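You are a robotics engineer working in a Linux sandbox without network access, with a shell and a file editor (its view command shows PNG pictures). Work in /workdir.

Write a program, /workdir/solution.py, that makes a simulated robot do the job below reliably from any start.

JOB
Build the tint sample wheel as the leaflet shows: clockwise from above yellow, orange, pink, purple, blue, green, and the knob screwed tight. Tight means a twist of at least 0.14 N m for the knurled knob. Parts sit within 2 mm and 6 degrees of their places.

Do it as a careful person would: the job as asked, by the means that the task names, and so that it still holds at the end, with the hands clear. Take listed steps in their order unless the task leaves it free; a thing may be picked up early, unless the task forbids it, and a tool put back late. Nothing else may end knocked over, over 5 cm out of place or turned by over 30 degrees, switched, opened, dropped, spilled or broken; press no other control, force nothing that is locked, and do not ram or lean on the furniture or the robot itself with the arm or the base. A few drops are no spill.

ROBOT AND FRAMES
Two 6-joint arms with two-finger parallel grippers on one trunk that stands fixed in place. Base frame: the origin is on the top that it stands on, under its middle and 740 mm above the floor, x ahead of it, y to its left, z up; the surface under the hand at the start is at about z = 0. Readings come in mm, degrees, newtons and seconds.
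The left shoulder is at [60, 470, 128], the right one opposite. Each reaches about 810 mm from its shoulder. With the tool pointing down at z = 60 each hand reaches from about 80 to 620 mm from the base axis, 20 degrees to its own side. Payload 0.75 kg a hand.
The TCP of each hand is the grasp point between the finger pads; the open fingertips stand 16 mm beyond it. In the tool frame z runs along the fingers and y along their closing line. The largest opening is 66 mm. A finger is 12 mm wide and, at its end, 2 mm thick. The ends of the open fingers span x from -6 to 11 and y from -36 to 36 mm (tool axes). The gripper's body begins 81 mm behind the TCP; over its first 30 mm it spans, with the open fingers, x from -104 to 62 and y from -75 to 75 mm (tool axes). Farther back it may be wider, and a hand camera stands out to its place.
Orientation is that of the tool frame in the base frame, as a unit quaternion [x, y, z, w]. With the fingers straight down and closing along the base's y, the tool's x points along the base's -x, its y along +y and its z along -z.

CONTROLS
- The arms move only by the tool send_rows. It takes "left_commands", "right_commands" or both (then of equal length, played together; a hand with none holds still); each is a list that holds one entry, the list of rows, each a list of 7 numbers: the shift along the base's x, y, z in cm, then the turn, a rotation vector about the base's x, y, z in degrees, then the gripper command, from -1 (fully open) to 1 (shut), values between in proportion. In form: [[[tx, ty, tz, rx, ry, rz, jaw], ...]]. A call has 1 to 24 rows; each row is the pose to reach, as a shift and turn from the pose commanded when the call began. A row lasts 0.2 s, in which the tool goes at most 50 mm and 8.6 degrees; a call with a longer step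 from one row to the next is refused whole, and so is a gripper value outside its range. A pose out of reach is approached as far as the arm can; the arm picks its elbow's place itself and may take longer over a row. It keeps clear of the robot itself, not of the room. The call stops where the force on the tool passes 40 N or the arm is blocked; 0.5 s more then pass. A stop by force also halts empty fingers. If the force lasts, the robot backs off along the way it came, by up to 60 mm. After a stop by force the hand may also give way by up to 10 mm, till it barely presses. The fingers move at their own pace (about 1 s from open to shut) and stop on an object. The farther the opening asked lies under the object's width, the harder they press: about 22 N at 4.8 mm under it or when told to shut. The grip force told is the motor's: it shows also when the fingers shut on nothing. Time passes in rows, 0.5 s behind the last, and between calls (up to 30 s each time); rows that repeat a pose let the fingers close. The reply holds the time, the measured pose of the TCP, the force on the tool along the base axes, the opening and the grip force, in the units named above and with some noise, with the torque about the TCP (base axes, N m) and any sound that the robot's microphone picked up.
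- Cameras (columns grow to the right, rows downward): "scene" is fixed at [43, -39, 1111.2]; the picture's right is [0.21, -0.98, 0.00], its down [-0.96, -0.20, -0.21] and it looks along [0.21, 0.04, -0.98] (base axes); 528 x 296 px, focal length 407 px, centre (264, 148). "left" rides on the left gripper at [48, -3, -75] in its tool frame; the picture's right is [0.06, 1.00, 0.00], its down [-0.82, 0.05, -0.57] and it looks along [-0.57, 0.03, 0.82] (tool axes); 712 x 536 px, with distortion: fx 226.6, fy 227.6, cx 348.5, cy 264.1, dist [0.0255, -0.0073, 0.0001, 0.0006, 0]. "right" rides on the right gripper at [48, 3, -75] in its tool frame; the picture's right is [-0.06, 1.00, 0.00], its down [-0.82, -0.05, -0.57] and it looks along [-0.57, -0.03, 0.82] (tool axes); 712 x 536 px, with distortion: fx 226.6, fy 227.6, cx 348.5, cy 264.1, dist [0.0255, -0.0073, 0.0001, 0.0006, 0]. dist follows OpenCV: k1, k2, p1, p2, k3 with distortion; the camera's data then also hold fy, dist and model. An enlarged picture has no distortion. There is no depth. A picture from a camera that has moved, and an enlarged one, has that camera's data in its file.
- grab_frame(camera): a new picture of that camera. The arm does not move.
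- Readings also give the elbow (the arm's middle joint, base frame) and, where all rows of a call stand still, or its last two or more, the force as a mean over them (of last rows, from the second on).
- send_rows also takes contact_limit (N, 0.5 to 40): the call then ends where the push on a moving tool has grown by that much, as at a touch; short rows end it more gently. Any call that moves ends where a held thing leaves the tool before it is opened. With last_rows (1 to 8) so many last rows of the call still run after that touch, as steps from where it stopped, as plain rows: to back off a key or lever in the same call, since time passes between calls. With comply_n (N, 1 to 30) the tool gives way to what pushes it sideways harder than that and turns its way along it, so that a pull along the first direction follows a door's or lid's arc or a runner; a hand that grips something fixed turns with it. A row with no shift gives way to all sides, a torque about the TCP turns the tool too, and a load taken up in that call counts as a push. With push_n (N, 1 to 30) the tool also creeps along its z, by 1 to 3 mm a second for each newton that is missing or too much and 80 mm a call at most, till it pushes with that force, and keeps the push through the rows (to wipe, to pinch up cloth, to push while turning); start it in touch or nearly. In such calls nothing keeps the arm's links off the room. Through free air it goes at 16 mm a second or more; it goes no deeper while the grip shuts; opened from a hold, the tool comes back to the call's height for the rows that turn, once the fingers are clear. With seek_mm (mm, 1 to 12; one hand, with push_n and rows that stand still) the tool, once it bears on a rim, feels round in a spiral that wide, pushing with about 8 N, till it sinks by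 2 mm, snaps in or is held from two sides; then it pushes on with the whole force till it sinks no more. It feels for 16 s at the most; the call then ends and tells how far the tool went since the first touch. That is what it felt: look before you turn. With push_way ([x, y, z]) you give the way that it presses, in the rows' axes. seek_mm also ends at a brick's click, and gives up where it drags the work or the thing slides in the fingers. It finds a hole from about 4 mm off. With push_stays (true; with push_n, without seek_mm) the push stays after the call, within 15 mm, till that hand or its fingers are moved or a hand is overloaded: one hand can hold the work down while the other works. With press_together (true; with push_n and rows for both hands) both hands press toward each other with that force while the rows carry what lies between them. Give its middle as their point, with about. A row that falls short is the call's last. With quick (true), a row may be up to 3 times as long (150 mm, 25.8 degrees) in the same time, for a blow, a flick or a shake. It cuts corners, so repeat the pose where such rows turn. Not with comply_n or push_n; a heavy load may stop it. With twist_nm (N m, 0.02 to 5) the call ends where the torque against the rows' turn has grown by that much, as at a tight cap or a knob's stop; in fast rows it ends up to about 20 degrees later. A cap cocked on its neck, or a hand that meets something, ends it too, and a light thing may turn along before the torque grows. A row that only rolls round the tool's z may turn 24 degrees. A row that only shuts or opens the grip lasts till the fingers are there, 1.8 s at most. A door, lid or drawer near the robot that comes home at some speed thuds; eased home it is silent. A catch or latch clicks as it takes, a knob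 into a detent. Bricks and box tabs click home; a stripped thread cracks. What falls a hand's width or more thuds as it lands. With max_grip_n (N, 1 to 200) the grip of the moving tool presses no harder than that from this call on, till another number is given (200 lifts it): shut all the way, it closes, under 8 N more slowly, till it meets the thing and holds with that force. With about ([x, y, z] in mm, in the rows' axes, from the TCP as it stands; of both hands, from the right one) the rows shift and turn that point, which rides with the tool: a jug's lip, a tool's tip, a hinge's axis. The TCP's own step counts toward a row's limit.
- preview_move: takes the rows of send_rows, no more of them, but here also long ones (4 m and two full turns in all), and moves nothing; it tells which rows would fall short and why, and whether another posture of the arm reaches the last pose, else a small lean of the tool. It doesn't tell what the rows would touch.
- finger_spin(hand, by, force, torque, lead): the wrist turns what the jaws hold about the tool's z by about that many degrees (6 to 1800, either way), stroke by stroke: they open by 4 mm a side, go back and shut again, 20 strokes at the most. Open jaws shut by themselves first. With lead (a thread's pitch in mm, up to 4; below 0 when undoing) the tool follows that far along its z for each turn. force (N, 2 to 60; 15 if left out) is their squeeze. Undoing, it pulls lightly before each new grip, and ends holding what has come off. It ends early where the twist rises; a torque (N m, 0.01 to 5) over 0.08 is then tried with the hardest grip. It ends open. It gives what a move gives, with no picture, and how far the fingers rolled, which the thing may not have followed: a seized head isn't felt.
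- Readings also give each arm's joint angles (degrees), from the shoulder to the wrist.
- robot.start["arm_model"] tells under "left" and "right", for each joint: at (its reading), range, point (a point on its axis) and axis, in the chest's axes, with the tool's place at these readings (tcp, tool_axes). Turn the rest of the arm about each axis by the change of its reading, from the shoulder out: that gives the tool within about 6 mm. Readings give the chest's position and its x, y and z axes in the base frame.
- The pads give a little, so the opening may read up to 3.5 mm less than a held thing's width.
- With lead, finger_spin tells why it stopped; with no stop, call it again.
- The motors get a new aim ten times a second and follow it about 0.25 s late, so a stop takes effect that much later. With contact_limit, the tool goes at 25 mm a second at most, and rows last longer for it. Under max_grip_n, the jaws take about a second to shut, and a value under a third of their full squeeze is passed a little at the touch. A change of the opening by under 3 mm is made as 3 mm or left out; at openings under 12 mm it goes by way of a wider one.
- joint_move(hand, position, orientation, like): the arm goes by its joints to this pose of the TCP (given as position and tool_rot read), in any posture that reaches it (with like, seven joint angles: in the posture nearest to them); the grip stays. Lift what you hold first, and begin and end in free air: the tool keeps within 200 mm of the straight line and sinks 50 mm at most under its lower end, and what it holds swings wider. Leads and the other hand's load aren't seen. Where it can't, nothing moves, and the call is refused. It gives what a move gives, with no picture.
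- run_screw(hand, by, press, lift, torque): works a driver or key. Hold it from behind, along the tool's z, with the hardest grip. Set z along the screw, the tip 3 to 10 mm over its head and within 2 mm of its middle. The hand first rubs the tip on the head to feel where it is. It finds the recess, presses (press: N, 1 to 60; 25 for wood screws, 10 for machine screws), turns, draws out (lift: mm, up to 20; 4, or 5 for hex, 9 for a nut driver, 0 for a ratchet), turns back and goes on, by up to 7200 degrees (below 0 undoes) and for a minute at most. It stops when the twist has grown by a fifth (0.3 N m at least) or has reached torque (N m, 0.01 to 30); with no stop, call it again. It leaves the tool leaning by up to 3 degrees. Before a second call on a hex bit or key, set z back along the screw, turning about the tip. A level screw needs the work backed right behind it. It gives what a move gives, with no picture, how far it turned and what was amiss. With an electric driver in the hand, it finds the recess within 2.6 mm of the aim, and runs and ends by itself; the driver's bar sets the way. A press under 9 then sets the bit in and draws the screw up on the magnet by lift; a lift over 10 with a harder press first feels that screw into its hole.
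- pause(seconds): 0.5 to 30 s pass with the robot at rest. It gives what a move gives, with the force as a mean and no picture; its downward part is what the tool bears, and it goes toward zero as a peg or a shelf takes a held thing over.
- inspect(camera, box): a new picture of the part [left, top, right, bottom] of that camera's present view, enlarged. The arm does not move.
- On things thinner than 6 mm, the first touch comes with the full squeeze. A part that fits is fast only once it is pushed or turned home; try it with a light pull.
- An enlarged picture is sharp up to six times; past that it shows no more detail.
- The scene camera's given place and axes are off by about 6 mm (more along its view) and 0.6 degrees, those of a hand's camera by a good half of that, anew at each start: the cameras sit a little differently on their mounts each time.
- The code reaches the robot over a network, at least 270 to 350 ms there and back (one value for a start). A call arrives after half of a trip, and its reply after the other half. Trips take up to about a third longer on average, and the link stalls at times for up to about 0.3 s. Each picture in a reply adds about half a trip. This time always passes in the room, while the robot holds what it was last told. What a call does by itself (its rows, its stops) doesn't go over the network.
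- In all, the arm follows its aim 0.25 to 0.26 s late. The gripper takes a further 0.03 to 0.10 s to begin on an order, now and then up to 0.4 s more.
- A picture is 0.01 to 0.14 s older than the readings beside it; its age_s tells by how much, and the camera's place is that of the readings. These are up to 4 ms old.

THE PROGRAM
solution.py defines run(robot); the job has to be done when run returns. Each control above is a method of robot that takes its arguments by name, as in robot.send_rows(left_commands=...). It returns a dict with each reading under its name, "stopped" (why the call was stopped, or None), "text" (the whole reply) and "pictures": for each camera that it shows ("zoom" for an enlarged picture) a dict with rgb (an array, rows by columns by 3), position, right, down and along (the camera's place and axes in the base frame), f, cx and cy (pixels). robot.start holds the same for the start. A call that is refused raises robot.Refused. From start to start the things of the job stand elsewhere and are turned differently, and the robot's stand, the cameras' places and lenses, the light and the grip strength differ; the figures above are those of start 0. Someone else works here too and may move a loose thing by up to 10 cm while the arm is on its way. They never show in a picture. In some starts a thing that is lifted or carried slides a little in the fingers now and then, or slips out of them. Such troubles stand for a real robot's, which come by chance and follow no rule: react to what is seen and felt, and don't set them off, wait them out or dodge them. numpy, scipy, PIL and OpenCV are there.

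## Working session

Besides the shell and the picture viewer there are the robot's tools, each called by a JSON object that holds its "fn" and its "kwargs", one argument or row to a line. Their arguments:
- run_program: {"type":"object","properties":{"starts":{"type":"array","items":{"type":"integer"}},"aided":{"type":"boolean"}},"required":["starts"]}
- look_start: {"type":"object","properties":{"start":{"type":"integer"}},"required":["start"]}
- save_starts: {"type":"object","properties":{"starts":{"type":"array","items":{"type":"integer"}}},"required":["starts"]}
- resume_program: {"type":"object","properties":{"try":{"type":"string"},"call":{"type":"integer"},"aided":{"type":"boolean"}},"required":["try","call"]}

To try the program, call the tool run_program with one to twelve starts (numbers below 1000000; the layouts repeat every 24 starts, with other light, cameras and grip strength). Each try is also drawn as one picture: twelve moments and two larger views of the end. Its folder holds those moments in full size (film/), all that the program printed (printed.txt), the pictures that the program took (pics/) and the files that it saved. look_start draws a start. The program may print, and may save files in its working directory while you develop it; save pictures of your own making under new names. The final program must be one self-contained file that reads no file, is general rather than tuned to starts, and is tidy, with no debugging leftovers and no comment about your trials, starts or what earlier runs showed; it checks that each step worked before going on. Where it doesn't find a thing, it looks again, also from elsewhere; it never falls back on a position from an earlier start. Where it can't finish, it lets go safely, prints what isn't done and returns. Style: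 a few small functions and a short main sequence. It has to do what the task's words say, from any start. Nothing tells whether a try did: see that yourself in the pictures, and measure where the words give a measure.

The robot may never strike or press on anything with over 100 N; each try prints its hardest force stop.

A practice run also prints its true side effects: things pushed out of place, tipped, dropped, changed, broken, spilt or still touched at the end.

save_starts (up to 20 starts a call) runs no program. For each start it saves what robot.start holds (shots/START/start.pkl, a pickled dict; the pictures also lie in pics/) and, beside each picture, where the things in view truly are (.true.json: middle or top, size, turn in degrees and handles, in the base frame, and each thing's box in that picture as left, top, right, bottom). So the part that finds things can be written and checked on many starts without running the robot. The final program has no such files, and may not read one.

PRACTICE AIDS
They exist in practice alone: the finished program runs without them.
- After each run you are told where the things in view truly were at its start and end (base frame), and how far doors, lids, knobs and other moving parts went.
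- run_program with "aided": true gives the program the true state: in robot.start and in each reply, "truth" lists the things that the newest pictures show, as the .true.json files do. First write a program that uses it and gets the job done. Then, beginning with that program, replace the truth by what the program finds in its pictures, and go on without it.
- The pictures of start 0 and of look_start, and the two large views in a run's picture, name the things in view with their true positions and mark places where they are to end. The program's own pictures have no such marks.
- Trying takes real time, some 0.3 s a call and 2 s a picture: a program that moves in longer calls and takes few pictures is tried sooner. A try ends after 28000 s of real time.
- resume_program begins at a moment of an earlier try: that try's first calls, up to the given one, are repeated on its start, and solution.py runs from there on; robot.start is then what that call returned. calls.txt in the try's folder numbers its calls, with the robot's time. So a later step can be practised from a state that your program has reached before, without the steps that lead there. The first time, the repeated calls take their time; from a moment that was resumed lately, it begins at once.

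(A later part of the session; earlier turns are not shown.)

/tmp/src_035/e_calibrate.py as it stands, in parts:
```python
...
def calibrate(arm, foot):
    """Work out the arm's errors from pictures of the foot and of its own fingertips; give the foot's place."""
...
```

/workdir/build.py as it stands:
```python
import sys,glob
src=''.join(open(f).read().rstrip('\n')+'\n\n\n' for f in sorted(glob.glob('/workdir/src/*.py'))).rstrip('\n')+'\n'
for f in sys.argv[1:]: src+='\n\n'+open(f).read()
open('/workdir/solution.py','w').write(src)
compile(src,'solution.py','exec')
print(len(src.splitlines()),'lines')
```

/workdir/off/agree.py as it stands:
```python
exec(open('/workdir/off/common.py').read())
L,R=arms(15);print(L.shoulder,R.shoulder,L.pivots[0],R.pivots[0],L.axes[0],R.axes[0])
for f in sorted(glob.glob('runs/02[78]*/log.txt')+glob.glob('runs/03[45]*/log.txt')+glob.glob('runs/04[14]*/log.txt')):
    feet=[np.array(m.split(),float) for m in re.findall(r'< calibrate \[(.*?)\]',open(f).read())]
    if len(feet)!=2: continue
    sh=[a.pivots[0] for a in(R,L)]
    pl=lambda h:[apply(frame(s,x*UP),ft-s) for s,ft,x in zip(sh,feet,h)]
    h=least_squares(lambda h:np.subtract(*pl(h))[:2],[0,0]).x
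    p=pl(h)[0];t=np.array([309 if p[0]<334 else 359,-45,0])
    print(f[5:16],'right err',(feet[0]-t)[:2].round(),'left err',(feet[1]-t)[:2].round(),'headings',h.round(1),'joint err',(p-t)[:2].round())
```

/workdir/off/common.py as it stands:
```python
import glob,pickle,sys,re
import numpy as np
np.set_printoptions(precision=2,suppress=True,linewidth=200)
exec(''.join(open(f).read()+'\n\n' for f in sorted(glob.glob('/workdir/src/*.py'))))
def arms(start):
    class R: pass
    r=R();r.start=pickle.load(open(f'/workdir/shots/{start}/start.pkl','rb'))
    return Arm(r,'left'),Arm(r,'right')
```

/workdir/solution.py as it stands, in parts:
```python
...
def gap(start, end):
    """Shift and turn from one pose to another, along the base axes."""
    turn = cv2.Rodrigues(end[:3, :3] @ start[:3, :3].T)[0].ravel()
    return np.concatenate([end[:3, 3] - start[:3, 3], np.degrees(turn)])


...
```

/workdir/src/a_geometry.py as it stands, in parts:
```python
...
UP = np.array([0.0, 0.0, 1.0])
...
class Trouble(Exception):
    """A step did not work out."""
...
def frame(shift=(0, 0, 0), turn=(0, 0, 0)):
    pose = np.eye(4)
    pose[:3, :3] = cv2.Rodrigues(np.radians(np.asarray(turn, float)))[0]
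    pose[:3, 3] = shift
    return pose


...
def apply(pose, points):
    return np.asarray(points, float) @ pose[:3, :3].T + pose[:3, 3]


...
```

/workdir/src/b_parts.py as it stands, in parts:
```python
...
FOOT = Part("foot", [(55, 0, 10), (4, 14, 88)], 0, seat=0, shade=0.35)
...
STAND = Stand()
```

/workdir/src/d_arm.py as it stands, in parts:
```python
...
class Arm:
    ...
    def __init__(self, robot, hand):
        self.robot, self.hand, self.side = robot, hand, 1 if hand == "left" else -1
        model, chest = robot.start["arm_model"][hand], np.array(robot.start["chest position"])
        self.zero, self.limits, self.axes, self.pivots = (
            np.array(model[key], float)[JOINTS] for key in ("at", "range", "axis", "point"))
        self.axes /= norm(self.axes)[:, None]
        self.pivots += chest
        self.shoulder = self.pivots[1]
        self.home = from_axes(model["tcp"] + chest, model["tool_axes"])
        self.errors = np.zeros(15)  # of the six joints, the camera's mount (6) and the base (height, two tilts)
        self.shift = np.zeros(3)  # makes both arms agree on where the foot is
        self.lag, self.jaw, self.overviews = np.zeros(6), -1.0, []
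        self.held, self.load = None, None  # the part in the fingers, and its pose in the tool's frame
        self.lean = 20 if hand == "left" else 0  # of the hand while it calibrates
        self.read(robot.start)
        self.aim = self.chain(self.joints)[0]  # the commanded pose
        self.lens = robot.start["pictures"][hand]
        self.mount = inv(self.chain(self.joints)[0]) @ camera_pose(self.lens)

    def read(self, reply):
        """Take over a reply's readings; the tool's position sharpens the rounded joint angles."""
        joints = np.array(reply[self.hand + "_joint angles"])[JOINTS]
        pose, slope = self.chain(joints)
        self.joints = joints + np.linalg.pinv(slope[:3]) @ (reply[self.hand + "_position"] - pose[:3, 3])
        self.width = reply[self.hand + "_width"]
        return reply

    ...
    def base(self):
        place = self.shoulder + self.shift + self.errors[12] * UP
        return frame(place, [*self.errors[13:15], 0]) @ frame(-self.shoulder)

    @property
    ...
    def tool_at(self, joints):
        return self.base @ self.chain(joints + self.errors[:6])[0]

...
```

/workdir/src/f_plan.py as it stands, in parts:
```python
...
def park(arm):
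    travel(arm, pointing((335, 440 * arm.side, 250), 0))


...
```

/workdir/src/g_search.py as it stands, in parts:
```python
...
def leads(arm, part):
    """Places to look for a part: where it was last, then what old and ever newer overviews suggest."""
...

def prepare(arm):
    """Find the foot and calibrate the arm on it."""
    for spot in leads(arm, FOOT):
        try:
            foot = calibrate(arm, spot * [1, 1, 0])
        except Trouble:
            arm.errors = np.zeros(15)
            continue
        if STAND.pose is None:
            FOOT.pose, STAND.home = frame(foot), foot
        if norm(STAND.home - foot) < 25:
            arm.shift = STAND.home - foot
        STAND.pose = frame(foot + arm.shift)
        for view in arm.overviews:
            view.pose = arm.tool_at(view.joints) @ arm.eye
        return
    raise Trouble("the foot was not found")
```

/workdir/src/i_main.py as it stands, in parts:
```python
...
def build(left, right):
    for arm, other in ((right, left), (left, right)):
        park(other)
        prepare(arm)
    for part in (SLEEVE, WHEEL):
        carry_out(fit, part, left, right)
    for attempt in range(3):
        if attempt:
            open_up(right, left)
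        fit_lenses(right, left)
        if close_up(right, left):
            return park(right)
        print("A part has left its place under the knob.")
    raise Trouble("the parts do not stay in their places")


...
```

```bash
cd /workdir && cat src/f_plan.py src/h_handle.py src/h_knob.py
```

```text
# ---------------------------------------------------------------- choosing poses

CROSSING = 140  # the height at which a hand carries a part clear of the post
BODY = np.array([(-104, -75, -135), (62, 75, -81)])  # the gripper's body, from corner to corner
HULL = [*itertools.product(*BODY.T), *itertools.product((-45, 45), (-45, 45), [-230])]


def room_around(pose):
    """The distances of the hand from the table, the stand, the side walls and the leaflet."""
    hull = apply(pose, HULL)
    x, y, z = (hull - STAND.home).T
    post = apply(inv(pose) @ STAND.pose, POST_TOP * UP)
    return np.r_[z - 20 - 30 * (norm((hull - STAND.pose[:3, 3])[:, :2]) < 130), 595 - abs(hull[:, 1]),
                 np.maximum(150 + 0.5 * z - x, abs(y + 40) - 260), norm(post - np.clip(post, *BODY)) - 12]


def crowding(arm, joints):
    """How far the hand comes into the zones round the camera's mast and the arm's own base."""
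    pose = arm.chain(joints)[0]
    mast = [80, 125, 80] - norm(apply(pose, [(0, 0, 0), (-30, 0, -96), (0, 0, -200)])[:, :2])
    base = 180 - norm(apply(pose, [(0, 23, -48), (0, -23, -48)]) - [*arm.shoulder[:2], 33])
    return max(0, *mast, *base)


def strain(arm, pose):
    """How near a pose comes to the joints' limits and to the room: 0 if easy, over 100 if hardly to be used."""
    joints = arm.joints_for(pose)
    if joints is None:
        return np.inf
    margins = np.r_[joints - arm.limits[:, 0], arm.limits[:, 1] - joints, 2 * (joints[[2, 4]] - [20, 8]),
                    arm.elbow_room(joints) - 8, room_around(pose)]
    return 100 * np.exp(-margins.min() / 6) + 2 * crowding(arm, joints) + 2 * ((joints[[3, 5]] / 90) ** 2).sum()


def outward(arm, pose):
    """The shift away from the shoulder that lets the hand rise without the elbow swinging back."""
    offset = (apply(pose, [0, 0, -200]) - arm.shoulder) * [1, 1, 0]
    return offset * max(0, 270 / norm(offset) - 1)


def above(arm, pose):
    """The pose lifted clear of what lies around it."""
    return moved(pose, max(0, (75 if outward(arm, pose).any() else CROSSING) - pose[2, 3]) * UP)


def effort(arm, pose):
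    return strain(arm, pose) + strain(arm, above(arm, pose))


def easiest(arm, poses, extra=0):
    """Of the poses that the arm can take, the one with the least effort and extra cost."""
    efforts = np.array([effort(arm, pose) for pose in poses])
    for index in [index for index in np.argsort(efforts + extra) if efforts[index] < 200][:80]:
        if arm.allows(above(arm, poses[index]), poses[index]):
            return poses[index]
    raise Trouble("there is no room for the hand")


def travel(arm, pose):
    """Up, out, across, in and down."""
    start, end = (moved(each, outward(arm, each) + max(0, CROSSING - each[2, 3]) * UP) for each in (arm.tool, pose))
    for stop in (above(arm, arm.tool), start, end, above(arm, pose), pose):
        if abs(gap(arm.tool, stop)).max() > 8:
            arm.go(stop)


def park(arm):
    travel(arm, pointing((335, 440 * arm.side, 250), 0))


def view_from_above(arm, point, distance, radius, *hiding):
    """Go where a point is seen a little from the side, and take a picture."""
    way = bearing(point - arm.shoulder)
    turns = list(itertools.product(range(-140, 141, 35), (20, 10, 0)))
    poses = [vantage(point, distance, pointing(point, way + yaw, lean)) for yaw, lean in turns]
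    travel(arm, easiest(arm, poses, [abs(lean - 20) + 6 * CHANCE.random() for _, lean in turns]))
    return arm.look(point, radius, *hiding)
# ---------------------------------------------------------------- handling the parts

PAD = np.array([2.5, 0, 11])  # the middle of the pads that comes to bear, in the tool's frame
FINGERS = np.array([(x, side, 16 - back) for back in range(0, 66, 5) for side in (-1, 1)
                    for x in (-4 - 0.3 * back, 10 + 0.42 * back)])  # points along their edges
YAWS = range(0, 360, 15)
LEANS = (0, 10, -10, 20, -20, 30, 45,  # of the fingers against the axis of a part that is upright,
         -50, 65, -70, 90, -90, 110, -110, 135, 148, 165, 180, 195)  # on its side or upside down


def place_of(part):
    """Where a part belongs, in the stand's frame."""
    return part.seat * UP + (HOLES[LENSES.index(part)] if part in LENSES else 0)


def ends(part):
    """The part's pose with x along its slope; also end over end, where that makes no difference."""
    if part.holes:
        return [part.pose]
    axis = part.pose[:3, 2]
    poses = [(part.pose[:3, 3], axis), (apply(part.pose, part.height * UP), -axis)][:3 - len(part.tiers)]
    return [frame(origin, swing(UP, axis) * (np.radians(angle(UP, axis)) * part.radius > 1.5))
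            @ frame(turn=(0, 0, bearing(axis))) for origin, axis in poses]


def grip(part, yaw, lean):
    """The tool's pose in the frame of a part that it holds."""
    turned = pointing((0, 0, 0), yaw, lean)
    pad = abs(compass(lean)) @ [5, 5.5, 0]
    return at(turned, (part.floor + pad if abs(lean) <= 90 else part.height - 1 - pad) * UP - apply(turned, PAD))


def seatings(part, load):
    """The tool poses that would put a part, held like this, in its place."""
    return [frame(apply(STAND.pose, place_of(part)), (0, 0, yaw)) @ inv(load) for yaw in YAWS]


def placing_effort(arm, part, load):
    slant = angle(load[:3, 2], -UP)
    if slant > 35:
        return np.inf
    return min(effort(arm, pose) for pose in seatings(part, load)[::2]) + 0.1 * slant


def meets_wheel(pose, opening):
    """Whether the fingers would touch the wheel at this pose or on their last bit down to it."""
    points = apply(inv(STAND.pose) @ pose, FINGERS * [1, opening / 2, 1])
    return STAND.holes and ((norm(points[:, :2]) < WHEEL.radius + 2) & (abs(points[:, 2] - 32) < 8)).any()


def way_out(part):
    """The shift that draws a part out from under the wheel's rim, if it has fallen there."""
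    offset = (part.middle() - STAND.pose[:3, 3]) * [1, 1, 0]
    if not STAND.holes or part.middle()[2] > WHEEL.seat:
        return 0 * offset
    return offset * max(0, (WHEEL.radius + part.radius + 15) / norm(offset) - 1)


def plan_grasp(arm, part, view, opening):
    """The grasp that best keeps the fingers off other things and lets the hand go on to the stand."""
    clutter, poses, costs = clutter_map(view, part), [], []
    prints = np.mgrid[-6:12, part.width / 2 + 2:opening / 2 + 6, 16:17].reshape(3, -1).T
    prints = np.array([prints, prints * [1, -1, 1]])
    for lean in LEANS:
        onward = min(placing_effort(arm, part, inv(grip(part, 0, lean))), 60 + (lean / 7) ** 2)
        for end, yaw in itertools.product(ends(part), YAWS):
            pose = end @ grip(part, yaw, lean)
            tips = apply(pose, [(3, opening / 2, 16), (3, -opening / 2, 16)])
            if pose[2, 2] < -0.69 and tips[:, 2].min() > part.lowest(part.pose) - 1 and not meets_wheel(pose, opening):
                crowded = sample(clutter, view.pixels(apply(pose, prints))).mean()
                tried = sum(np.exp(-(norm(gap(old, pose)) / 25) ** 2) for old in part.grasps)
                poses.append(pose)
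                costs.append(onward + 300 * pose[2, 1] ** 2 + 200 * crowded + 25 * tried + 3 * CHANCE.random())
    if not poses:
        raise Trouble("there is no way to grip it")
    return easiest(arm, poses, costs)


def pick(arm, part, view):
    opening = min(66, part.width + 18)
    goal, out = plan_grasp(arm, part, view, opening), way_out(part)
    part.grasps.append(goal)
    arm.open_to(opening)
    travel(arm, moved(goal, out + 40 * UP))
    view = arm.look(part.middle(), part.radius + 12, STAND)
    pose, support, _ = locate(view, part, [part.pose], 8, firm=[0.05] * 3 + [3, 3, 0.05])
    if support < 0.55 or norm(part.middle(pose) - part.middle()) > 14:
        raise Trouble("it is no longer where it was")
    goal, part.pose = moved(goal, part.middle(pose) - part.middle()), pose
    if arm.lower(goal, PAD, 12) > 3:
        raise Trouble("the fingers met something")
    arm.open_to(0)
    if not -4.5 < arm.width - part.width < 2.5:
        raise Trouble("the fingers did not close on it")
    arm.held, arm.load = part, inv(arm.tool) @ min(ends(part), key=lambda end: end[:3, 2] @ goal[:3, 2])
    if out.any():
        part.grasps.append(moved(goal, out))
        arm.go(moved(arm.tool, out + 4 * UP), pace=10)
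    arm.go(above(arm, arm.tool), pace=20)


def measure_load(arm, part):
    """See how the part sits in the fingers."""
    if arm.width < part.width / 2:
        raise Trouble("it slipped from the fingers")
    view = arm.look(part.middle(arm.tool @ arm.load), part.radius + 8)
    guesses = [arm.tool @ frame(PAD + slide * UP, (0, tilt, 0)) @ frame(-PAD) @ arm.load
               for tilt in range(-20, 21, 10) for slide in (-3, 0, 3, 6)]
    part.pose, support, _ = locate(view, part, guesses, 6)
    if support < 0.5:
        raise Trouble("it cannot be made out in the fingers")
    arm.load = inv(arm.tool) @ part.pose


def release(arm, part):
    part.pose, arm.held = arm.tool @ arm.load, None
    arm.open_to(part.width + 10)
    arm.go(above(arm, arm.tool), pace=20)


def set_down(arm, part):
    """Put the part on a free spot between the robot and the stand, as nearly upright as the grasp allows."""
    stand = STAND.pose[:3, 3] * [1, 1, 0]
    spots = stand + 165 * compass(180 - arm.side * np.arange(-30, 51, 10))
    view = view_from_above(arm, spots[4], 280, 170)
    room = np.mgrid[-1:1:15j, -1:1:15j, 0:1].reshape(3, -1).T * (part.radius + 25)
    crowded = sample(clutter_map(view), view.pixels(spots[:, None] + room)).mean(1)
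    closing = frame(turn=(0, 0, bearing(inv(arm.load)[:3, 1]) - 90))
    poses, costs = [part.grasps[-1]], [400]  # failing all else, it goes back where it was lifted
    for index, tilt, yaw in itertools.product(crowded.argsort()[:3], [*range(-24, 25, 8), 96, -96, 180], YAWS):
        turned = frame(turn=(0, 0, yaw)) @ frame(turn=(0, tilt, 0)) @ inv(closing)
        poses.append(at(turned, spots[index] - part.lowest(turned) * UP) @ inv(arm.load))
        costs.append(abs(tilt) + 300 * (crowded[index] - crowded.min()) + 20 * CHANCE.random())
    goal = easiest(arm, poses, costs)
    travel(arm, moved(goal, 30 * UP))
    if arm.lower(goal, arm.load[:3, 3], 14) > 15:
        raise Trouble("it cannot be set down there")
    release(arm, part)


def insert(arm, part):
    """Line the part up over its hole or the post and lower it in. Gives the tool's pose with the part seated."""
    mouth, depth = (part.seat + 5, 3.8) if part in LENSES else (POST_TOP, 6)
    for _ in range(4):
        travel(arm, moved(easiest(arm, seatings(part, arm.load)), (mouth + 24 - part.seat) * UP))
        measure_load(arm, part)
        if placing_effort(arm, part, arm.load) > 150:
            raise Trouble("it has turned in the fingers")
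        view = arm.look(apply(STAND.pose, 30 * UP), 100 if STAND.holes else 65, part)
        if not sight_stand(view, 8) and part is not WHEEL:
            raise Trouble("the stand is no longer where it was")
        level = moved(part.pose, turn=swing(part.pose[:3, 2], STAND.pose[:3, 2]))
        entry, seat = (at(level, apply(STAND.pose, place_of(part) + rise * UP)) @ inv(arm.load)
                       for rise in (mouth - depth - part.seat, 0))
        if arm.lower(entry, arm.load[:3, 3], depth + 7) < depth - 2:
            return seat
    raise Trouble("it does not go in")


def put_in_place(arm, part):
    seat = insert(arm, part)
    if part not in (*LENSES, KNOB):
        arm.go(seat, pace=10)
    release(arm, part)
    STAND.places[part] = place_of(part)
    if part is WHEEL:
        turn = bearing((inv(STAND.pose) @ part.pose)[:3, 0])
        STAND.pose = STAND.pose @ frame(turn=(0, 0, (turn + 30) % 60 - 30))


def is_seated(arm, part):
    """Look, twice if in doubt, whether a part that was put on the stand sits where it belongs."""
    for _ in range(2 if part in STAND.places else 0):
        STAND.places[part] = place_of(part)
        found = sight_stand(view_from_above(arm, apply(STAND.pose, 35 * UP), 225, 100 if STAND.holes else 65), 10)
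        seat = STAND.pose @ frame(STAND.places.pop(part))
        view = arm.look(part.middle(seat), part.radius + 10, STAND)
        pose, support, _ = locate(view, part, [seat], 3, lambda pose: looks_right(view, part, pose))
        if found and support > part.sure and norm(part.middle(pose) - part.middle(seat)) < 2.2 \
                and np.radians(angle(pose[:3, 2], seat[:3, 2])) * part.radius < 1.6:
            STAND.places[part] = place_of(part)
            return True
    return False


def fit(arm, part):
    """Fetch a part and put it on, until it is seen to sit in its place. Tells whether it had to be touched."""
    for turn in range(6):
        if is_seated(arm, part):
            return turn > 0
        pick(arm, part, find(arm, part))
        if placing_effort(arm, part, arm.load) < 120:
            put_in_place(arm, part)
        else:
            measure_load(arm, part)
            set_down(arm, part)
    raise Trouble("it does not stay in its place")


def take_off(arm, part):
    """Lift a part off the post and put it aside."""
    STAND.places.pop(part, None)
    view = find(arm, part)
    if norm((part.middle() - STAND.pose[:3, 3])[:2]) < WHEEL.radius:
        pick(arm, part, view)
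        measure_load(arm, part)
        set_down(arm, part)
# ---------------------------------------------------------------- screwing the knob down

TIGHT = 0.14  # N m
PITCH = 1.25
SCREWED_DOWN = 74.6  # the height of the knob's underside when it bears on the washer
STROKE = 160  # the wrist turns from -STROKE to STROKE
PINCH = 8 * UP  # where the middle of the knurled rim is held, in the tool's frame
RIM = 10 * UP  # that middle, in the knob's frame


def sight_knob(arm, reach):
    """Measure the knob on the post; give how far it still has to go down."""
    guesses = [frame([*STAND.pose[:2, 3], height]) for height in np.linspace(SCREWED_DOWN, KNOB.seat, 5)]
    pose, support, _ = locate(arm.look(apply(guesses[2], RIM), KNOB.radius + 4 + reach), KNOB, guesses, reach)
    if support < 0.6:
        raise Trouble("it cannot be made out on the post")
    KNOB.pose, STAND.pose = pose, at(STAND.pose, [*pose[:2, 3], STAND.pose[2, 3]])
    return pose[2, 3] - SCREWED_DOWN


def take_hold(arm):
    arm.centre(PINCH, apply(KNOB.pose, RIM))
    arm.open_to(0)
    if abs(arm.width - KNOB.width) > 3:
        raise Trouble("the fingers did not close on it")


def wind_back(arm, way):
    """Let go and turn the wrist back for a stroke down (way 1) or up (-1); give how far the knob is from down."""
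    arm.open_to(52)
    arm.roll(-way * STROKE)
    return sight_knob(arm, 7)


def quick_stroke(arm, way):
    take_hold(arm)
    arm.roll(way * STROKE, sink=way * PITCH)


def feeling_stroke(arm):
    """Turn in small steps till the knob resists firmly or the fingers slip; give the twist that it bore."""
    angles = np.arange(5 - STROKE, STROKE + 1, 5)
    friction = np.mean([arm.roll(each) for each in angles[:8]])
    take_hold(arm)
    twists = [0, 0]
    for each in angles[8:]:
        twists.append(arm.roll(each, sink=PITCH * 5 / 360) - friction)
        means = np.convolve(twists, np.ones(3) / 3, "valid")
        if means[-1] > 1.7 * TIGHT or (means[:-6] > 0.75 * TIGHT).any():
            break
    return means.max()


def reach_for_knob(arm):
    """Bring the open hand down round the knob, in line with the post."""
    STAND.places.pop(KNOB, None)
    upright = pointing((0, 0, 0), bearing(STAND.pose[:3, 3] - arm.shoulder))
    travel(arm, at(upright, apply(STAND.pose, 145 * UP)))
    arm.open_to(52)
    arm.take_aim()
    sight_knob(arm, 16)
    arm.lower(at(upright, apply(KNOB.pose, RIM) - apply(upright, PINCH)), PINCH, 14)


def screw_down(arm, knob):
    """Screw the knob down stroke by stroke, until it is felt to be tight and seen to be down."""
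    reach_for_knob(arm)
    twists = []
    for _ in range(16):
        to_go = wind_back(arm, 1)
        if to_go < 1.3 and sum(twist for twist in twists if twist > TIGHT) > 1.5 * TIGHT:  # once amply, or twice
            STAND.places[knob] = SCREWED_DOWN * UP
            return arm.go(above(arm, arm.tool), pace=20)
        if to_go > 2:
            quick_stroke(arm, 1)
        else:
            twists.append(feeling_stroke(arm))
    raise Trouble("it does not get tight")


def unscrew(arm, knob):
    """Undo the knob until it sits loose on the end of the post."""
    reach_for_knob(arm)
    heights = []
    for _ in range(16):
        heights.append(SCREWED_DOWN + wind_back(arm, -1))
        if sum(height > knob.seat - PITCH for height in heights) == 3:
            return arm.go(above(arm, arm.tool), pace=20)
        quick_stroke(arm, -1)
    raise Trouble("it does not come loose")
```

```bash
cd /workdir && cat src/c_view.py && cat dev/log.py && python3 off/agree.py
```

```text
# ---------------------------------------------------------------- pictures

class View:
    """An enlarged hand-camera picture, with the camera's pose in the room and the joint angles behind that pose.

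    screen tests which points the fingers hide; hiding lists the things that may hide others.
    """

    def __init__(self, picture, pose, screen, hiding, joints):
        self.pose, self.screen, self.hiding, self.joints = pose, screen, hiding, joints
        self.rgb, self.focal = picture["rgb"], picture["f"]
        self.centre = np.array([picture["cx"], picture["cy"]]) - 0.5
        self.size = np.array(self.rgb.shape[1::-1])
        self.tone = cv2.GaussianBlur(np.sqrt(self.rgb.astype(np.float32) * 255 + 2000), (0, 0), 1.0)

    def pixels(self, points):
        local = apply(inv(self.pose), points)
        return self.focal * local[..., :2] / np.maximum(local[..., 2:], 1) + self.centre

    def scale(self, point):
        """Pixels to the millimetre at a point."""
        return self.focal / norm(point - self.pose[:3, 3])

    def shows(self, points):
        pixels = self.pixels(points)
        seen = ((pixels > 3) & (pixels < self.size - 4)).all(-1)
        for thing in self.hiding:
            eye, local = (apply(inv(thing.pose), each) for each in (self.pose[:3, 3], points.reshape(-1, 3)))
            seen &= ~thing.covers(eye, local).reshape(seen.shape)
        return seen & ~self.screen(points) if self.screen else seen

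    def outline(self, part, pose):
        """The part's visible edge points (its own frame) and their normals in the picture."""
        points, ways = part.outline(apply(inv(pose), self.pose[:3, 3]))
        cells = np.rint(self.pixels(apply(pose, points)) / self.scale(pose[:3, 3]) / 1.5) @ [1, 10000]
        seen = np.unique(cells, return_index=True)[1]  # a rim seen edge-on counts no more than any other line
        seen = np.sort(seen[self.shows(apply(pose, points[seen]))])
        points, ways = points[seen], ways[seen]
        along = self.pixels(apply(pose, points + 0.01 * ways)) - self.pixels(apply(pose, points))
        return points, along[:, ::-1] * [1, -1] / (norm(along)[:, None] + 1e-12)

    def edges(self, pixels, normals, reach):
        """The best edge within reach of each pixel along its normal, and that edge's strength."""
        steps = np.arange(-np.ceil(reach) - 2, np.ceil(reach) + 2.1, 0.5)
        tones = sample(self.tone, pixels[:, None] + normals[:, None] * steps[:, None])
        slope = norm(tones[:, 2:] - tones[:, :-2])
        before, here, after = slope[:, :-2], slope[:, 1:-1], slope[:, 2:]
        merit = here ** 0.7 * ((here >= before) & (here > after)) * np.exp(-(steps[2:-2] / reach) ** 2)
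        rows, best = np.arange(len(pixels)), merit.argmax(1)
        a, b, c = before[rows, best], here[rows, best], after[rows, best]
        offset = steps[2:-2][best] + np.clip(0.25 * (a - c) / np.minimum(a - 2 * b + c, -1e-6), -0.5, 0.5)
        return pixels + normals * offset[:, None], b * (merit[rows, best] > 0)


def sample(image, pixels):
    pixels = pixels.astype(np.float32)
    return cv2.remap(image, pixels[..., 0], pixels[..., 1], cv2.INTER_LINEAR, borderMode=cv2.BORDER_REPLICATE)


def edge_field(view, shrink):
    """How near each pixel of the shrunken picture is to an edge, in one layer for each of eight directions."""
    dx, dy = (cv2.Sobel(view.tone, cv2.CV_32F, *way) / 8 for way in ((1, 0), (0, 1)))
    doubled = np.dstack([(dx * dx - dy * dy).sum(2), (2 * dx * dy).sum(2)])
    doubled /= (dx * dx + dy * dy).sum(2)[..., None] + 16
    layers = [cv2.resize(np.maximum(doubled @ way, 0) ** 2, None, fx=shrink, fy=shrink, interpolation=cv2.INTER_AREA)
              for way in np.float32(compass(np.arange(0, 360, 45))[:, :2])]
    return np.sqrt(cv2.GaussianBlur(np.dstack(layers), (0, 0), 0.8))


def sweep(view, part, guesses, reach):
    """Slide each guessed pose sideways within reach; give the best matches, best first."""
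    step = max(1.0, reach / 16)
    shrink = min(1.0, 1.2 / step / view.scale(guesses[0][:3, 3]))
    field = np.pad(edge_field(view, shrink), ((1, 1), (1, 1), (0, 0)))
    grid = np.mgrid[-reach:reach + 0.1:step, -reach:reach + 0.1:step, 0:1].reshape(3, -1).T
    matches = []
    for guess in guesses:
        points, normals = (each[::2] for each in view.outline(part, guess))
        if len(points) > 10:
            pixels = (view.pixels(apply(guess, points) + grid[:, None]) + 0.5) * shrink + 1
            column, row = np.clip(pixels, 0, np.array(field.shape[1::-1]) - 1).astype(int).T
            layer = np.rint(bearing(normals.T) / 22.5).astype(int) % 8
            score = field[row, column, layer[:, None]].sum(0) / len(points) ** 0.5
            matches.append((score.max(), moved(guess, grid[score.argmax()])))
    return [pose for _, pose in sorted(matches, key=lambda match: -match[0])]


def refine(view, part, pose, firm=0.05):
    """Fit the part's edges to the picture. Gives the pose, its support (the share of edges found) and those edges.

    firm tells how strongly the pose's freedoms (three shifts, three turns) keep to the first guess.
    """
    guess, scale = pose, view.scale(pose[:3, 3])
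    firm = np.ones(6) * firm + [0, 0, 0, 0, 0, 0 if part.holes else 1000]
    coarse = [9, 9, 7, 5, 4] if part is WHEEL else []  # a small tilt moves the wheel's rim a long way
    for reach in coarse + [3, 2.5, 1.8, 1.2, 0.8, 0.5, 0.4]:
        reach = max(2.0, reach * scale)
        points, normals = view.outline(part, pose)
        if len(points) < 20:
            return pose, 0.0, None
        found, strength = view.edges(view.pixels(apply(pose, points)), normals, reach)
        weight = strength ** 2 / (strength ** 2 + 25)
        for _ in range(3):
            nudged = [pose] + [pose @ frame(*step.reshape(2, 3)) for step in 0.01 * np.eye(6)]
            misses = np.array([((view.pixels(apply(p, points)) - found) * normals).sum(1) for p in nudged])
            trust = weight / np.sqrt(1 + (3 * misses[0] / reach) ** 2)
            system = np.vstack([(misses[1:] - misses[0]).T * 100 * trust[:, None], np.diag(firm)])
            strayed = gap(np.eye(4), inv(guess) @ pose)
            change = np.linalg.lstsq(system, -np.r_[misses[0] * trust, firm * strayed], rcond=None)[0]
            pose = pose @ frame(change[:3], change[3:])
    good = (abs(misses[0]) < max(0.9, 0.27 * scale)) & (strength > 2.5)
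    return pose, good.mean(), (points[good], normals[good], found[good])


def locate(view, part, guesses, reach, test=lambda pose: True, firm=0.05):
    """The best fit near any of the guessed poses, of those that pass the test; each way up gets its chance."""
    matches = sweep(view, part, guesses, reach)
    ways_up = [[pose for pose in matches if round(pose[2, 2]) == way] for way in (1, 0, -1)]
    fits = [refine(view, part, pose, firm) for poses in ways_up for pose in poses[:9]]
    fits = [fit for fit in fits if fit[2] and test(fit[0])]
    return max(fits, key=lambda fit: fit[1] * len(fit[2][0]) ** 0.5, default=(None, 0.0, None))


def clutter_map(view, part=None):
    """Marks the pixels near sharp edges or of another tint than the ground, other than those of the part."""
    dx, dy = (cv2.Sobel(view.tone, cv2.CV_32F, *way) / 8 for way in ((1, 0), (0, 1)))
    tint = view.tone / view.tone.sum(2, keepdims=True)
    own, ground = np.zeros(tint.shape[:2], np.uint8), np.ones(tint.shape[:2], np.uint8)
    if part:
        hull = cv2.convexHull(np.int32(view.pixels(apply(part.pose, view.outline(part, part.pose)[0]))))
        margin = np.ones((int(3 * view.scale(part.middle())),) * 2)
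        own = cv2.dilate(cv2.fillConvexPoly(own, hull, 1), margin)
        ground = cv2.dilate(own, margin, iterations=3) - own
    strange = norm(cv2.blur(tint, (7, 7)) - np.median(tint[ground > 0], axis=0)) > 0.02
    marks = np.maximum(np.hypot(norm(dx), norm(dy)) > 4, 0.3 * strange) * (1 - own)
    return cv2.dilate(np.float32(marks), np.ones((9, 9)))
import pickle,traceback,time as _time
np.set_printoptions(precision=2,suppress=True,linewidth=200)
LOG=open('log.txt','w')
N=[0];T=[0];D=[];TRUTH={};LAST=[None];TAG=['']
def log(*a): print(f'[{N[0]}]',*a,file=LOG,flush=True)
class Spy:
    def __init__(s,r): s.r=r
    def __getattr__(s,k):
        f=getattr(s.r,k)
        if k in('start','Refused'): return f
        def g(**kw):
            r=LAST[0]=f(**kw);N[0]+=1
            for t in r.get('truth') or []: TRUTH[t['name']]=t
            if r.get('stopped'): log('STOPPED',k,r['stopped'],r['right_elbow'],r['right_position'],r['left_position'])
            elif k=='preview_move':
                if 'short' in r['text']: log('PREVIEW',r['text'][:200])
            elif k not in('send_rows','inspect','grab_frame'): log(k)
            elif k=='send_rows' and any(w in r['text'] for w in('sound','heard','thud','click','short')): log('TEXT',[l for l in r['text'].splitlines() if not l.startswith(('left_','right_','chest','t:'))])
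            return r
        return g
def short(x):
    if isinstance(x,(Part,)): return x.name
    if isinstance(x,Arm): return x.hand
    if isinstance(x,Stand): return 'STAND'
    if isinstance(x,np.ndarray) and x.shape==(4,4): return f'<{x[:3,3]} z{x[:3,2]}>'
    if isinstance(x,(View,)): return 'view'
    if isinstance(x,(float,np.floating)): return f'{x:.2f}'
    if isinstance(x,(list,tuple)): return f'[{len(x)}]'
    return str(x)[:60]
def wrap(name):
    f=globals()[name]
    def g(*a,**k):
        TAG.append(name);log('>',name,*map(short,a))
        try: r=f(*a,**k)
        except Exception as e: log('!',name,repr(e));raise
        finally: TAG.pop()
        if r is not None and not isinstance(r,View): log('<',name,short(r))
        return r
    globals()[name]=g
for _n in 'prepare calibrate find find_stand pick plan_grasp measure_load set_down insert is_seated back_off fit release screw_down unscrew take_off close_up sight_knob quick_stroke feeling_stroke'.split():
    if _n in globals(): wrap(_n)
_locate=locate
def locate(view,part,guesses,reach,*a,**k):
    r=_locate(view,part,guesses,reach,*a,**k)
    if TAG[-1]!='calibrate' or r[1]<0.7:
        g=guesses[len(guesses)//2]
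        log('   locate',short(part),f'sup {r[1]:.2f} n {len(r[2][0]) if r[2] else 0}',short(r[0]),'' if r[0] is None or len(guesses)>25 else f'd {gap(g,r[0])}')
        im=view.rgb.copy()
        if r[0] is not None:
            for u in view.pixels(apply(r[0],view.outline(part,r[0])[0])): cv2.circle(im,tuple(int(x) for x in u.round()),1,(255,0,0),-1)
        cv2.imwrite(f'v{N[0]:03d}_{TAG[-1]}.jpg',im[...,::-1],[1,85])
        D.append(dict(n=N[0],tag=TAG[-1],part=short(part),jpg=cv2.imencode('.jpg',view.rgb,[1,97])[1],f=view.focal,c=view.centre,cam=view.pose,tool=getattr(view,'tool',None),width=getattr(view,'width',66),guesses=guesses,reach=reach,out=r[0],
            stand=(STAND.pose,{p.name:v for p,v in STAND.places.items()}),hiding=[(short(h),h.pose) for h in view.hiding]))
    return r
_look=Arm.look
def look(s,*a):
    v=_look(s,*a);v.tool=s.tool;v.width=s.width;return v
Arm.look=look
_adj=adjust
def adjust(arm,s,f,foot):
    o=_adj(arm,s,f,foot)
    log('   adjust',len(s),len(f),arm.errors if f else '',o,'size',norm(arm.errors/USUAL_ERRORS).round(1))
    return o
_lower=Arm.lower;_follow=Arm.follow;TIP=[None]
def lower(s,goal,tip,*a,**k):
    TIP[0]=(tip,apply(goal,tip),goal)
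    try: r=_lower(s,goal,tip,*a,**k)
    finally: TIP[0]=None
    log('   lower ->',short(r),'tilt',gap(goal,s.tool)[3:],'joints',s.joints.round(0));return r
def follow(s,path,*a,**k):
    r=_follow(s,path,*a,**k)
    if TIP[0]: log('      ',apply(s.tool,TIP[0][0])-TIP[0][1],'F',np.array(LAST[0][s.hand+'_force']))
    return r
Arm.lower=lower;Arm.follow=follow
_open=Arm.open_to
def open_to(s,w):
    _open(s,w);log('   open_to',short(float(w)),'->',s.width)
Arm.open_to=open_to
_roll=Arm.roll;TW=[]
def roll(s,to,**k):
    r=_roll(s,to,**k);TW.append(round(float(r),2))
    if abs(to)==STROKE or TAG[-1]!='feeling_stroke': log('   roll',to,'tcp',s.tool[:3,3],'tilt',s.tool[:2,2],TW);TW.clear()
    return r
Arm.roll=roll
_centre=Arm.centre
def centre(s,tip,p):
    _centre(s,tip,p);log('   centre',apply(s.tool,tip)-p)
Arm.centre=centre
_co=carry_out
def carry_out(step,part,arm,other):
    import copy
    def dump(a):
        d={k:v for k,v in vars(a).items() if k not in('robot','overviews','held','lens')};d['held']=a.held and a.held.name;return d
    pickle.dump(dict(arms={a.hand:dump(a) for a in(arm,other)},poses={p.name:p.pose for p in PARTS},stand=(STAND.pose,STAND.home,{p.name:v for p,v in STAND.places.items()})),open(f'state_{N[0]:03d}_{part.name.split()[0]}.pkl','wb'))
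    return _co(step,part,arm,other)
_run=run
def run(robot):
    try: _run(Spy(robot))
    except Exception: log(traceback.format_exc());print(traceback.format_exc()[-400:])
    pickle.dump(D,open('d.pkl','wb'))
    print('calls',N[0],'cpu',round(_time.process_time()))
[ 60.  470.1 128. ] [  60.  -469.9  128. ] [ 60.  470.1  80. ] [  60.  -469.9   80. ] [ 0.  0. -1.] [0. 0. 1.]
027_start29 right err [ 7. -4.] left err [11. 11.] headings [ 1.3 -1.5] joint err [-3.  3.]
027_start3/ right err [ 3. -9.] left err [-5. -3.] headings [ 1.2 -0.1] joint err [-6. -4.]
027_start30 right err [-1. -4.] left err [1. 4.] headings [ 0.7 -0.9] joint err [-6. -0.]
027_start32 right err [-4.  1.] left err [19.  4.] headings [-1.1 -1.6] joint err [ 4. -5.]
027_start35 right err [-14.  10.] left err [-11.  -3.] headings [-1.9  1.2] joint err [0. 2.]
027_start7/ right err [ 1. -1.] left err [-4. -1.] headings [0.3 0.3] joint err [-1.  0.]
028_start24 right err [1. 3.] left err [-9. -7.] headings [-0.4  1.5] joint err [4. 1.]
028_start25 right err [-0.  2.] left err [8. 5.] headings [-0.1 -0.8] joint err [1. 2.]
028_start26 right err [14.  1.] left err [-6. -4.] headings [0.6 1.7] joint err [10.  3.]
028_start28 right err [-3.  2.] left err [ 1. -2.] headings [-0.7  0.1] joint err [ 3. -1.]
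034_start27 right err [ 3. -8.] left err [-5. -3.] headings [1.1 0. ] joint err [-5. -3.]
034_start31 right err [ 0. -2.] left err [-4. -2.] headings [0.2 0.2] joint err [-2. -1.]
034_start33 right err [ 8. -2.] left err [-5. -3.] headings [0.7 0.9] joint err [3. 2.]
034_start34 right err [-2.  2.] left err [-0. -1.] headings [-0.5  0.1] joint err [ 1. -0.]
034_start48 right err [2. 1.] left err [-9. -6.] headings [-0.2  1.3] joint err [3. 0.]
034_start49 right err [0. 3.] left err [7. 4.] headings [-0.4 -0.5] joint err [3. 1.]
035_start24 right err [1. 2.] left err [-9. -7.] headings [-0.4  1.4] joint err [4. 0.]
035_start51 right err [ 4. -8.] left err [-5. -4.] headings [1.  0.1] joint err [-4. -3.]
035_start53 right err [ 7. -4.] left err [10. 12.] headings [ 1.5 -1.5] joint err [-4.  4.]
035_start54 right err [-1. -3.] left err [2. 4.] headings [ 0.6 -0.9] joint err [-6. -0.]
041_start55 right err [ 1. -3.] left err [-3. -2.] headings [0.3 0.2] joint err [-1. -1.]
041_start56 right err [-4. -0.] left err [19.  4.] headings [-1.  -1.8] joint err [ 3. -6.]
041_start57 right err [ 9. -2.] left err [-4. -3.] headings [0.7 0.8] joint err [3. 1.]
041_start58 right err [-3.  1.] left err [ 0. -2.] headings [-0.5  0.1] joint err [ 1. -1.]
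044_start15 right err [-26.  20.] left err [14.  5.] headings [-4.1 -1. ] joint err [ 5. -1.]
```

```bash
cd /workdir && cp -r src /tmp/src_before_heading && python3 - <<'E'
import re
def sub(f,a,b):
    s=open(f).read(); assert s.count(a)==1,(f,a,s.count(a)); open(f,'w').write(s.replace(a,b))
sub('src/d_arm.py','''        self.shift = np.zeros(3)  # makes both arms agree on where the foot is
''','''        self.heading = 0.0  # the error of the first joint, which only a comparison of the two arms shows
''')
sub('src/d_arm.py','''        place = self.shoulder + self.shift + self.errors[12] * UP
        return frame(place, [*self.errors[13:15], 0]) @ frame(-self.shoulder)
''','''        turned = frame(self.shoulder + self.errors[12] * UP, self.heading * UP)
        return turned @ frame(turn=[*self.errors[13:15], 0]) @ frame(-self.shoulder)
''')
s=open('src/g_search.py').read()
i=s.index('def prepare(arm):')
s=s[:i]+'''def prepare(arm):
    """Find the foot and calibrate the arm on it; give the foot's place."""
    for spot in leads(arm, FOOT):
        try:
            STAND.home = calibrate(arm, spot * [1, 1, 0])
        except Trouble:
            arm.errors = np.zeros(15)
            continue
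        FOOT.pose = STAND.pose = frame(STAND.home)
        return STAND.home
    raise Trouble("the foot was not found")


def align(feet):
    """Turn each arm about its shoulder until both agree on the foot; feet tells where each arm saw it."""
    def places(headings):
        return [apply(frame(arm.shoulder, heading * UP), foot - arm.shoulder)
                for (arm, foot), heading in zip(feet.items(), headings)]

    headings = least_squares(lambda headings: np.subtract(*places(headings)), [0, 0], bounds=(-6, 6)).x
    STAND.home = places(headings)[-1]
    STAND.pose = frame(STAND.home)
    for arm, heading in zip(feet, headings):
        arm.heading = heading
        for view in arm.overviews:
            view.pose = arm.tool_at(view.joints) @ arm.eye
'''
open('src/g_search.py','w').write(s)
sub('src/i_main.py','''    for arm, other in ((right, left), (left, right)):
        park(other)
        prepare(arm)
''','''    feet = {}
    for arm, other in ((right, left), (left, right)):
        park(other)
        feet[arm] = prepare(arm)
    align(feet)
''')
E
cat off/common.py; grep -n "STAND.home\|STAND.pose is" src/*.py
```

```text
import glob,pickle,sys,re
import numpy as np
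np.set_printoptions(precision=2,suppress=True,linewidth=200)
exec(''.join(open(f).read()+'\n\n' for f in sorted(glob.glob('/workdir/src/*.py'))))
def arms(start):
    class R: pass
    r=R();r.start=pickle.load(open(f'/workdir/shots/{start}/start.pkl','rb'))
    return Arm(r,'left'),Arm(r,'right')
src/f_plan.py:11:    x, y, z = (hull - STAND.home).T
src/g_search.py:44:    return arm.look(point, 180, *[STAND] * (STAND.pose is not None))
src/g_search.py:138:            STAND.home = calibrate(arm, spot * [1, 1, 0])
src/g_search.py:142:        FOOT.pose = STAND.pose = frame(STAND.home)
src/g_search.py:143:        return STAND.home
src/g_search.py:154:    STAND.home = places(headings)[-1]
src/g_search.py:155:    STAND.pose = frame(STAND.home)
```

```bash
cd /workdir && cat > off/al.py <<'E'
exec(open('/workdir/off/common.py').read())
L,R=arms(15)
for r,l in (((283,-25,0),(323,-40,0)),((309,-45,0),(309,-45,0)),((309,-45,0),(380,20,0))):
    L.heading=R.heading=0
    t0=[a.tool for a in(R,L)]
    align({R:np.array(r,float),L:np.array(l,float)})
    print(R.heading,L.heading,STAND.home,[gap(t,a.tool) for t,a in zip(t0,(R,L))])
E
python3 off/al.py; python3 build.py; awk 'length>120{print FILENAME": "FNR}' solution.py; python3 -m pyflakes solution.py 2>&1 | head; python3 - <<'E'
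import re,collections
s=open('/workdir/solution.py').read()
names=set(re.findall(r'def (\w+)',s))|set(re.findall(r'^([A-Z_]+) =',s,re.M))
for n in sorted(names):
    if len(re.findall(r'\b'+n+r'\b',s))<2: print('unused',n)
E
grep -n -i "start\b\|trial\|debug\|run " solution.py | head -20
```

```text
-4.386831462925423 -0.7414563666040139 [316.38 -43.36   0.  ] [array([  1.65, -22.45,   0.  ,  -0.  ,  -0.  ,  -4.39]), array([-0.04, -4.34,  0.  ,  0.  ,  0.  , -0.74])]
0.0 0.0 [309. -45.   0.] [array([0., 0., 0., 0., 0., 0.]), array([0., 0., 0., 0., 0., 0.])]
-0.2099822011352105 -5.999999999999999 [331.2  -10.98   0.  ] [array([ 0.12, -1.07,  0.  , -0.  , -0.  , -0.21]), array([ -1.94, -35.02,   0.  ,  -0.  ,   0.  ,  -6.  ])]
1263 lines
python3.13: No module named pyflakes
unused run
39:def gap(start, end):
41:    turn = cv2.Rodrigues(end[:3, :3] @ start[:3, :3].T)[0].ravel()
42:    return np.concatenate([end[:3, 3] - start[:3, 3], np.degrees(turn)])
350:        model, chest = robot.start["arm_model"][hand], np.array(robot.start["chest position"])
362:        self.read(robot.start)
364:        self.lens = robot.start["pictures"][hand]
478:        start, first, lag = self.chain(self.joints + self.lag)[0], self.joints, self.lag
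483:            rows.append(gap(start, self.chain(joints + lag)[0]))
490:        start, first, last = self.tool, self.joints, self.joints_needed(pose)
491:        length = max(norm(gap(start, pose)[:3]) / pace, abs(last - first).max() / 6, norm(gap(start, pose)[3:]) / 6)
496:                joints = self.joints_for(at(self.tool_at(blend), start[:3, 3] + share * gap(start, pose)[:3]), blend)
498:            poses = [start] + [self.tool_at(joints) for joints in path]
700:    start, end = (moved(each, outward(arm, each) + max(0, CROSSING - each[2, 3]) * UP) for each in (arm.tool, pose))
701:    for stop in (above(arm, arm.tool), start, end, above(arm, pose), pose):
```

```bash
cd /workdir && cp solution.py /tmp/clean_v2.py && md5sum solution.py
```

```text
5e9e3a0b17b3ebb34261347516e92257  solution.py
```

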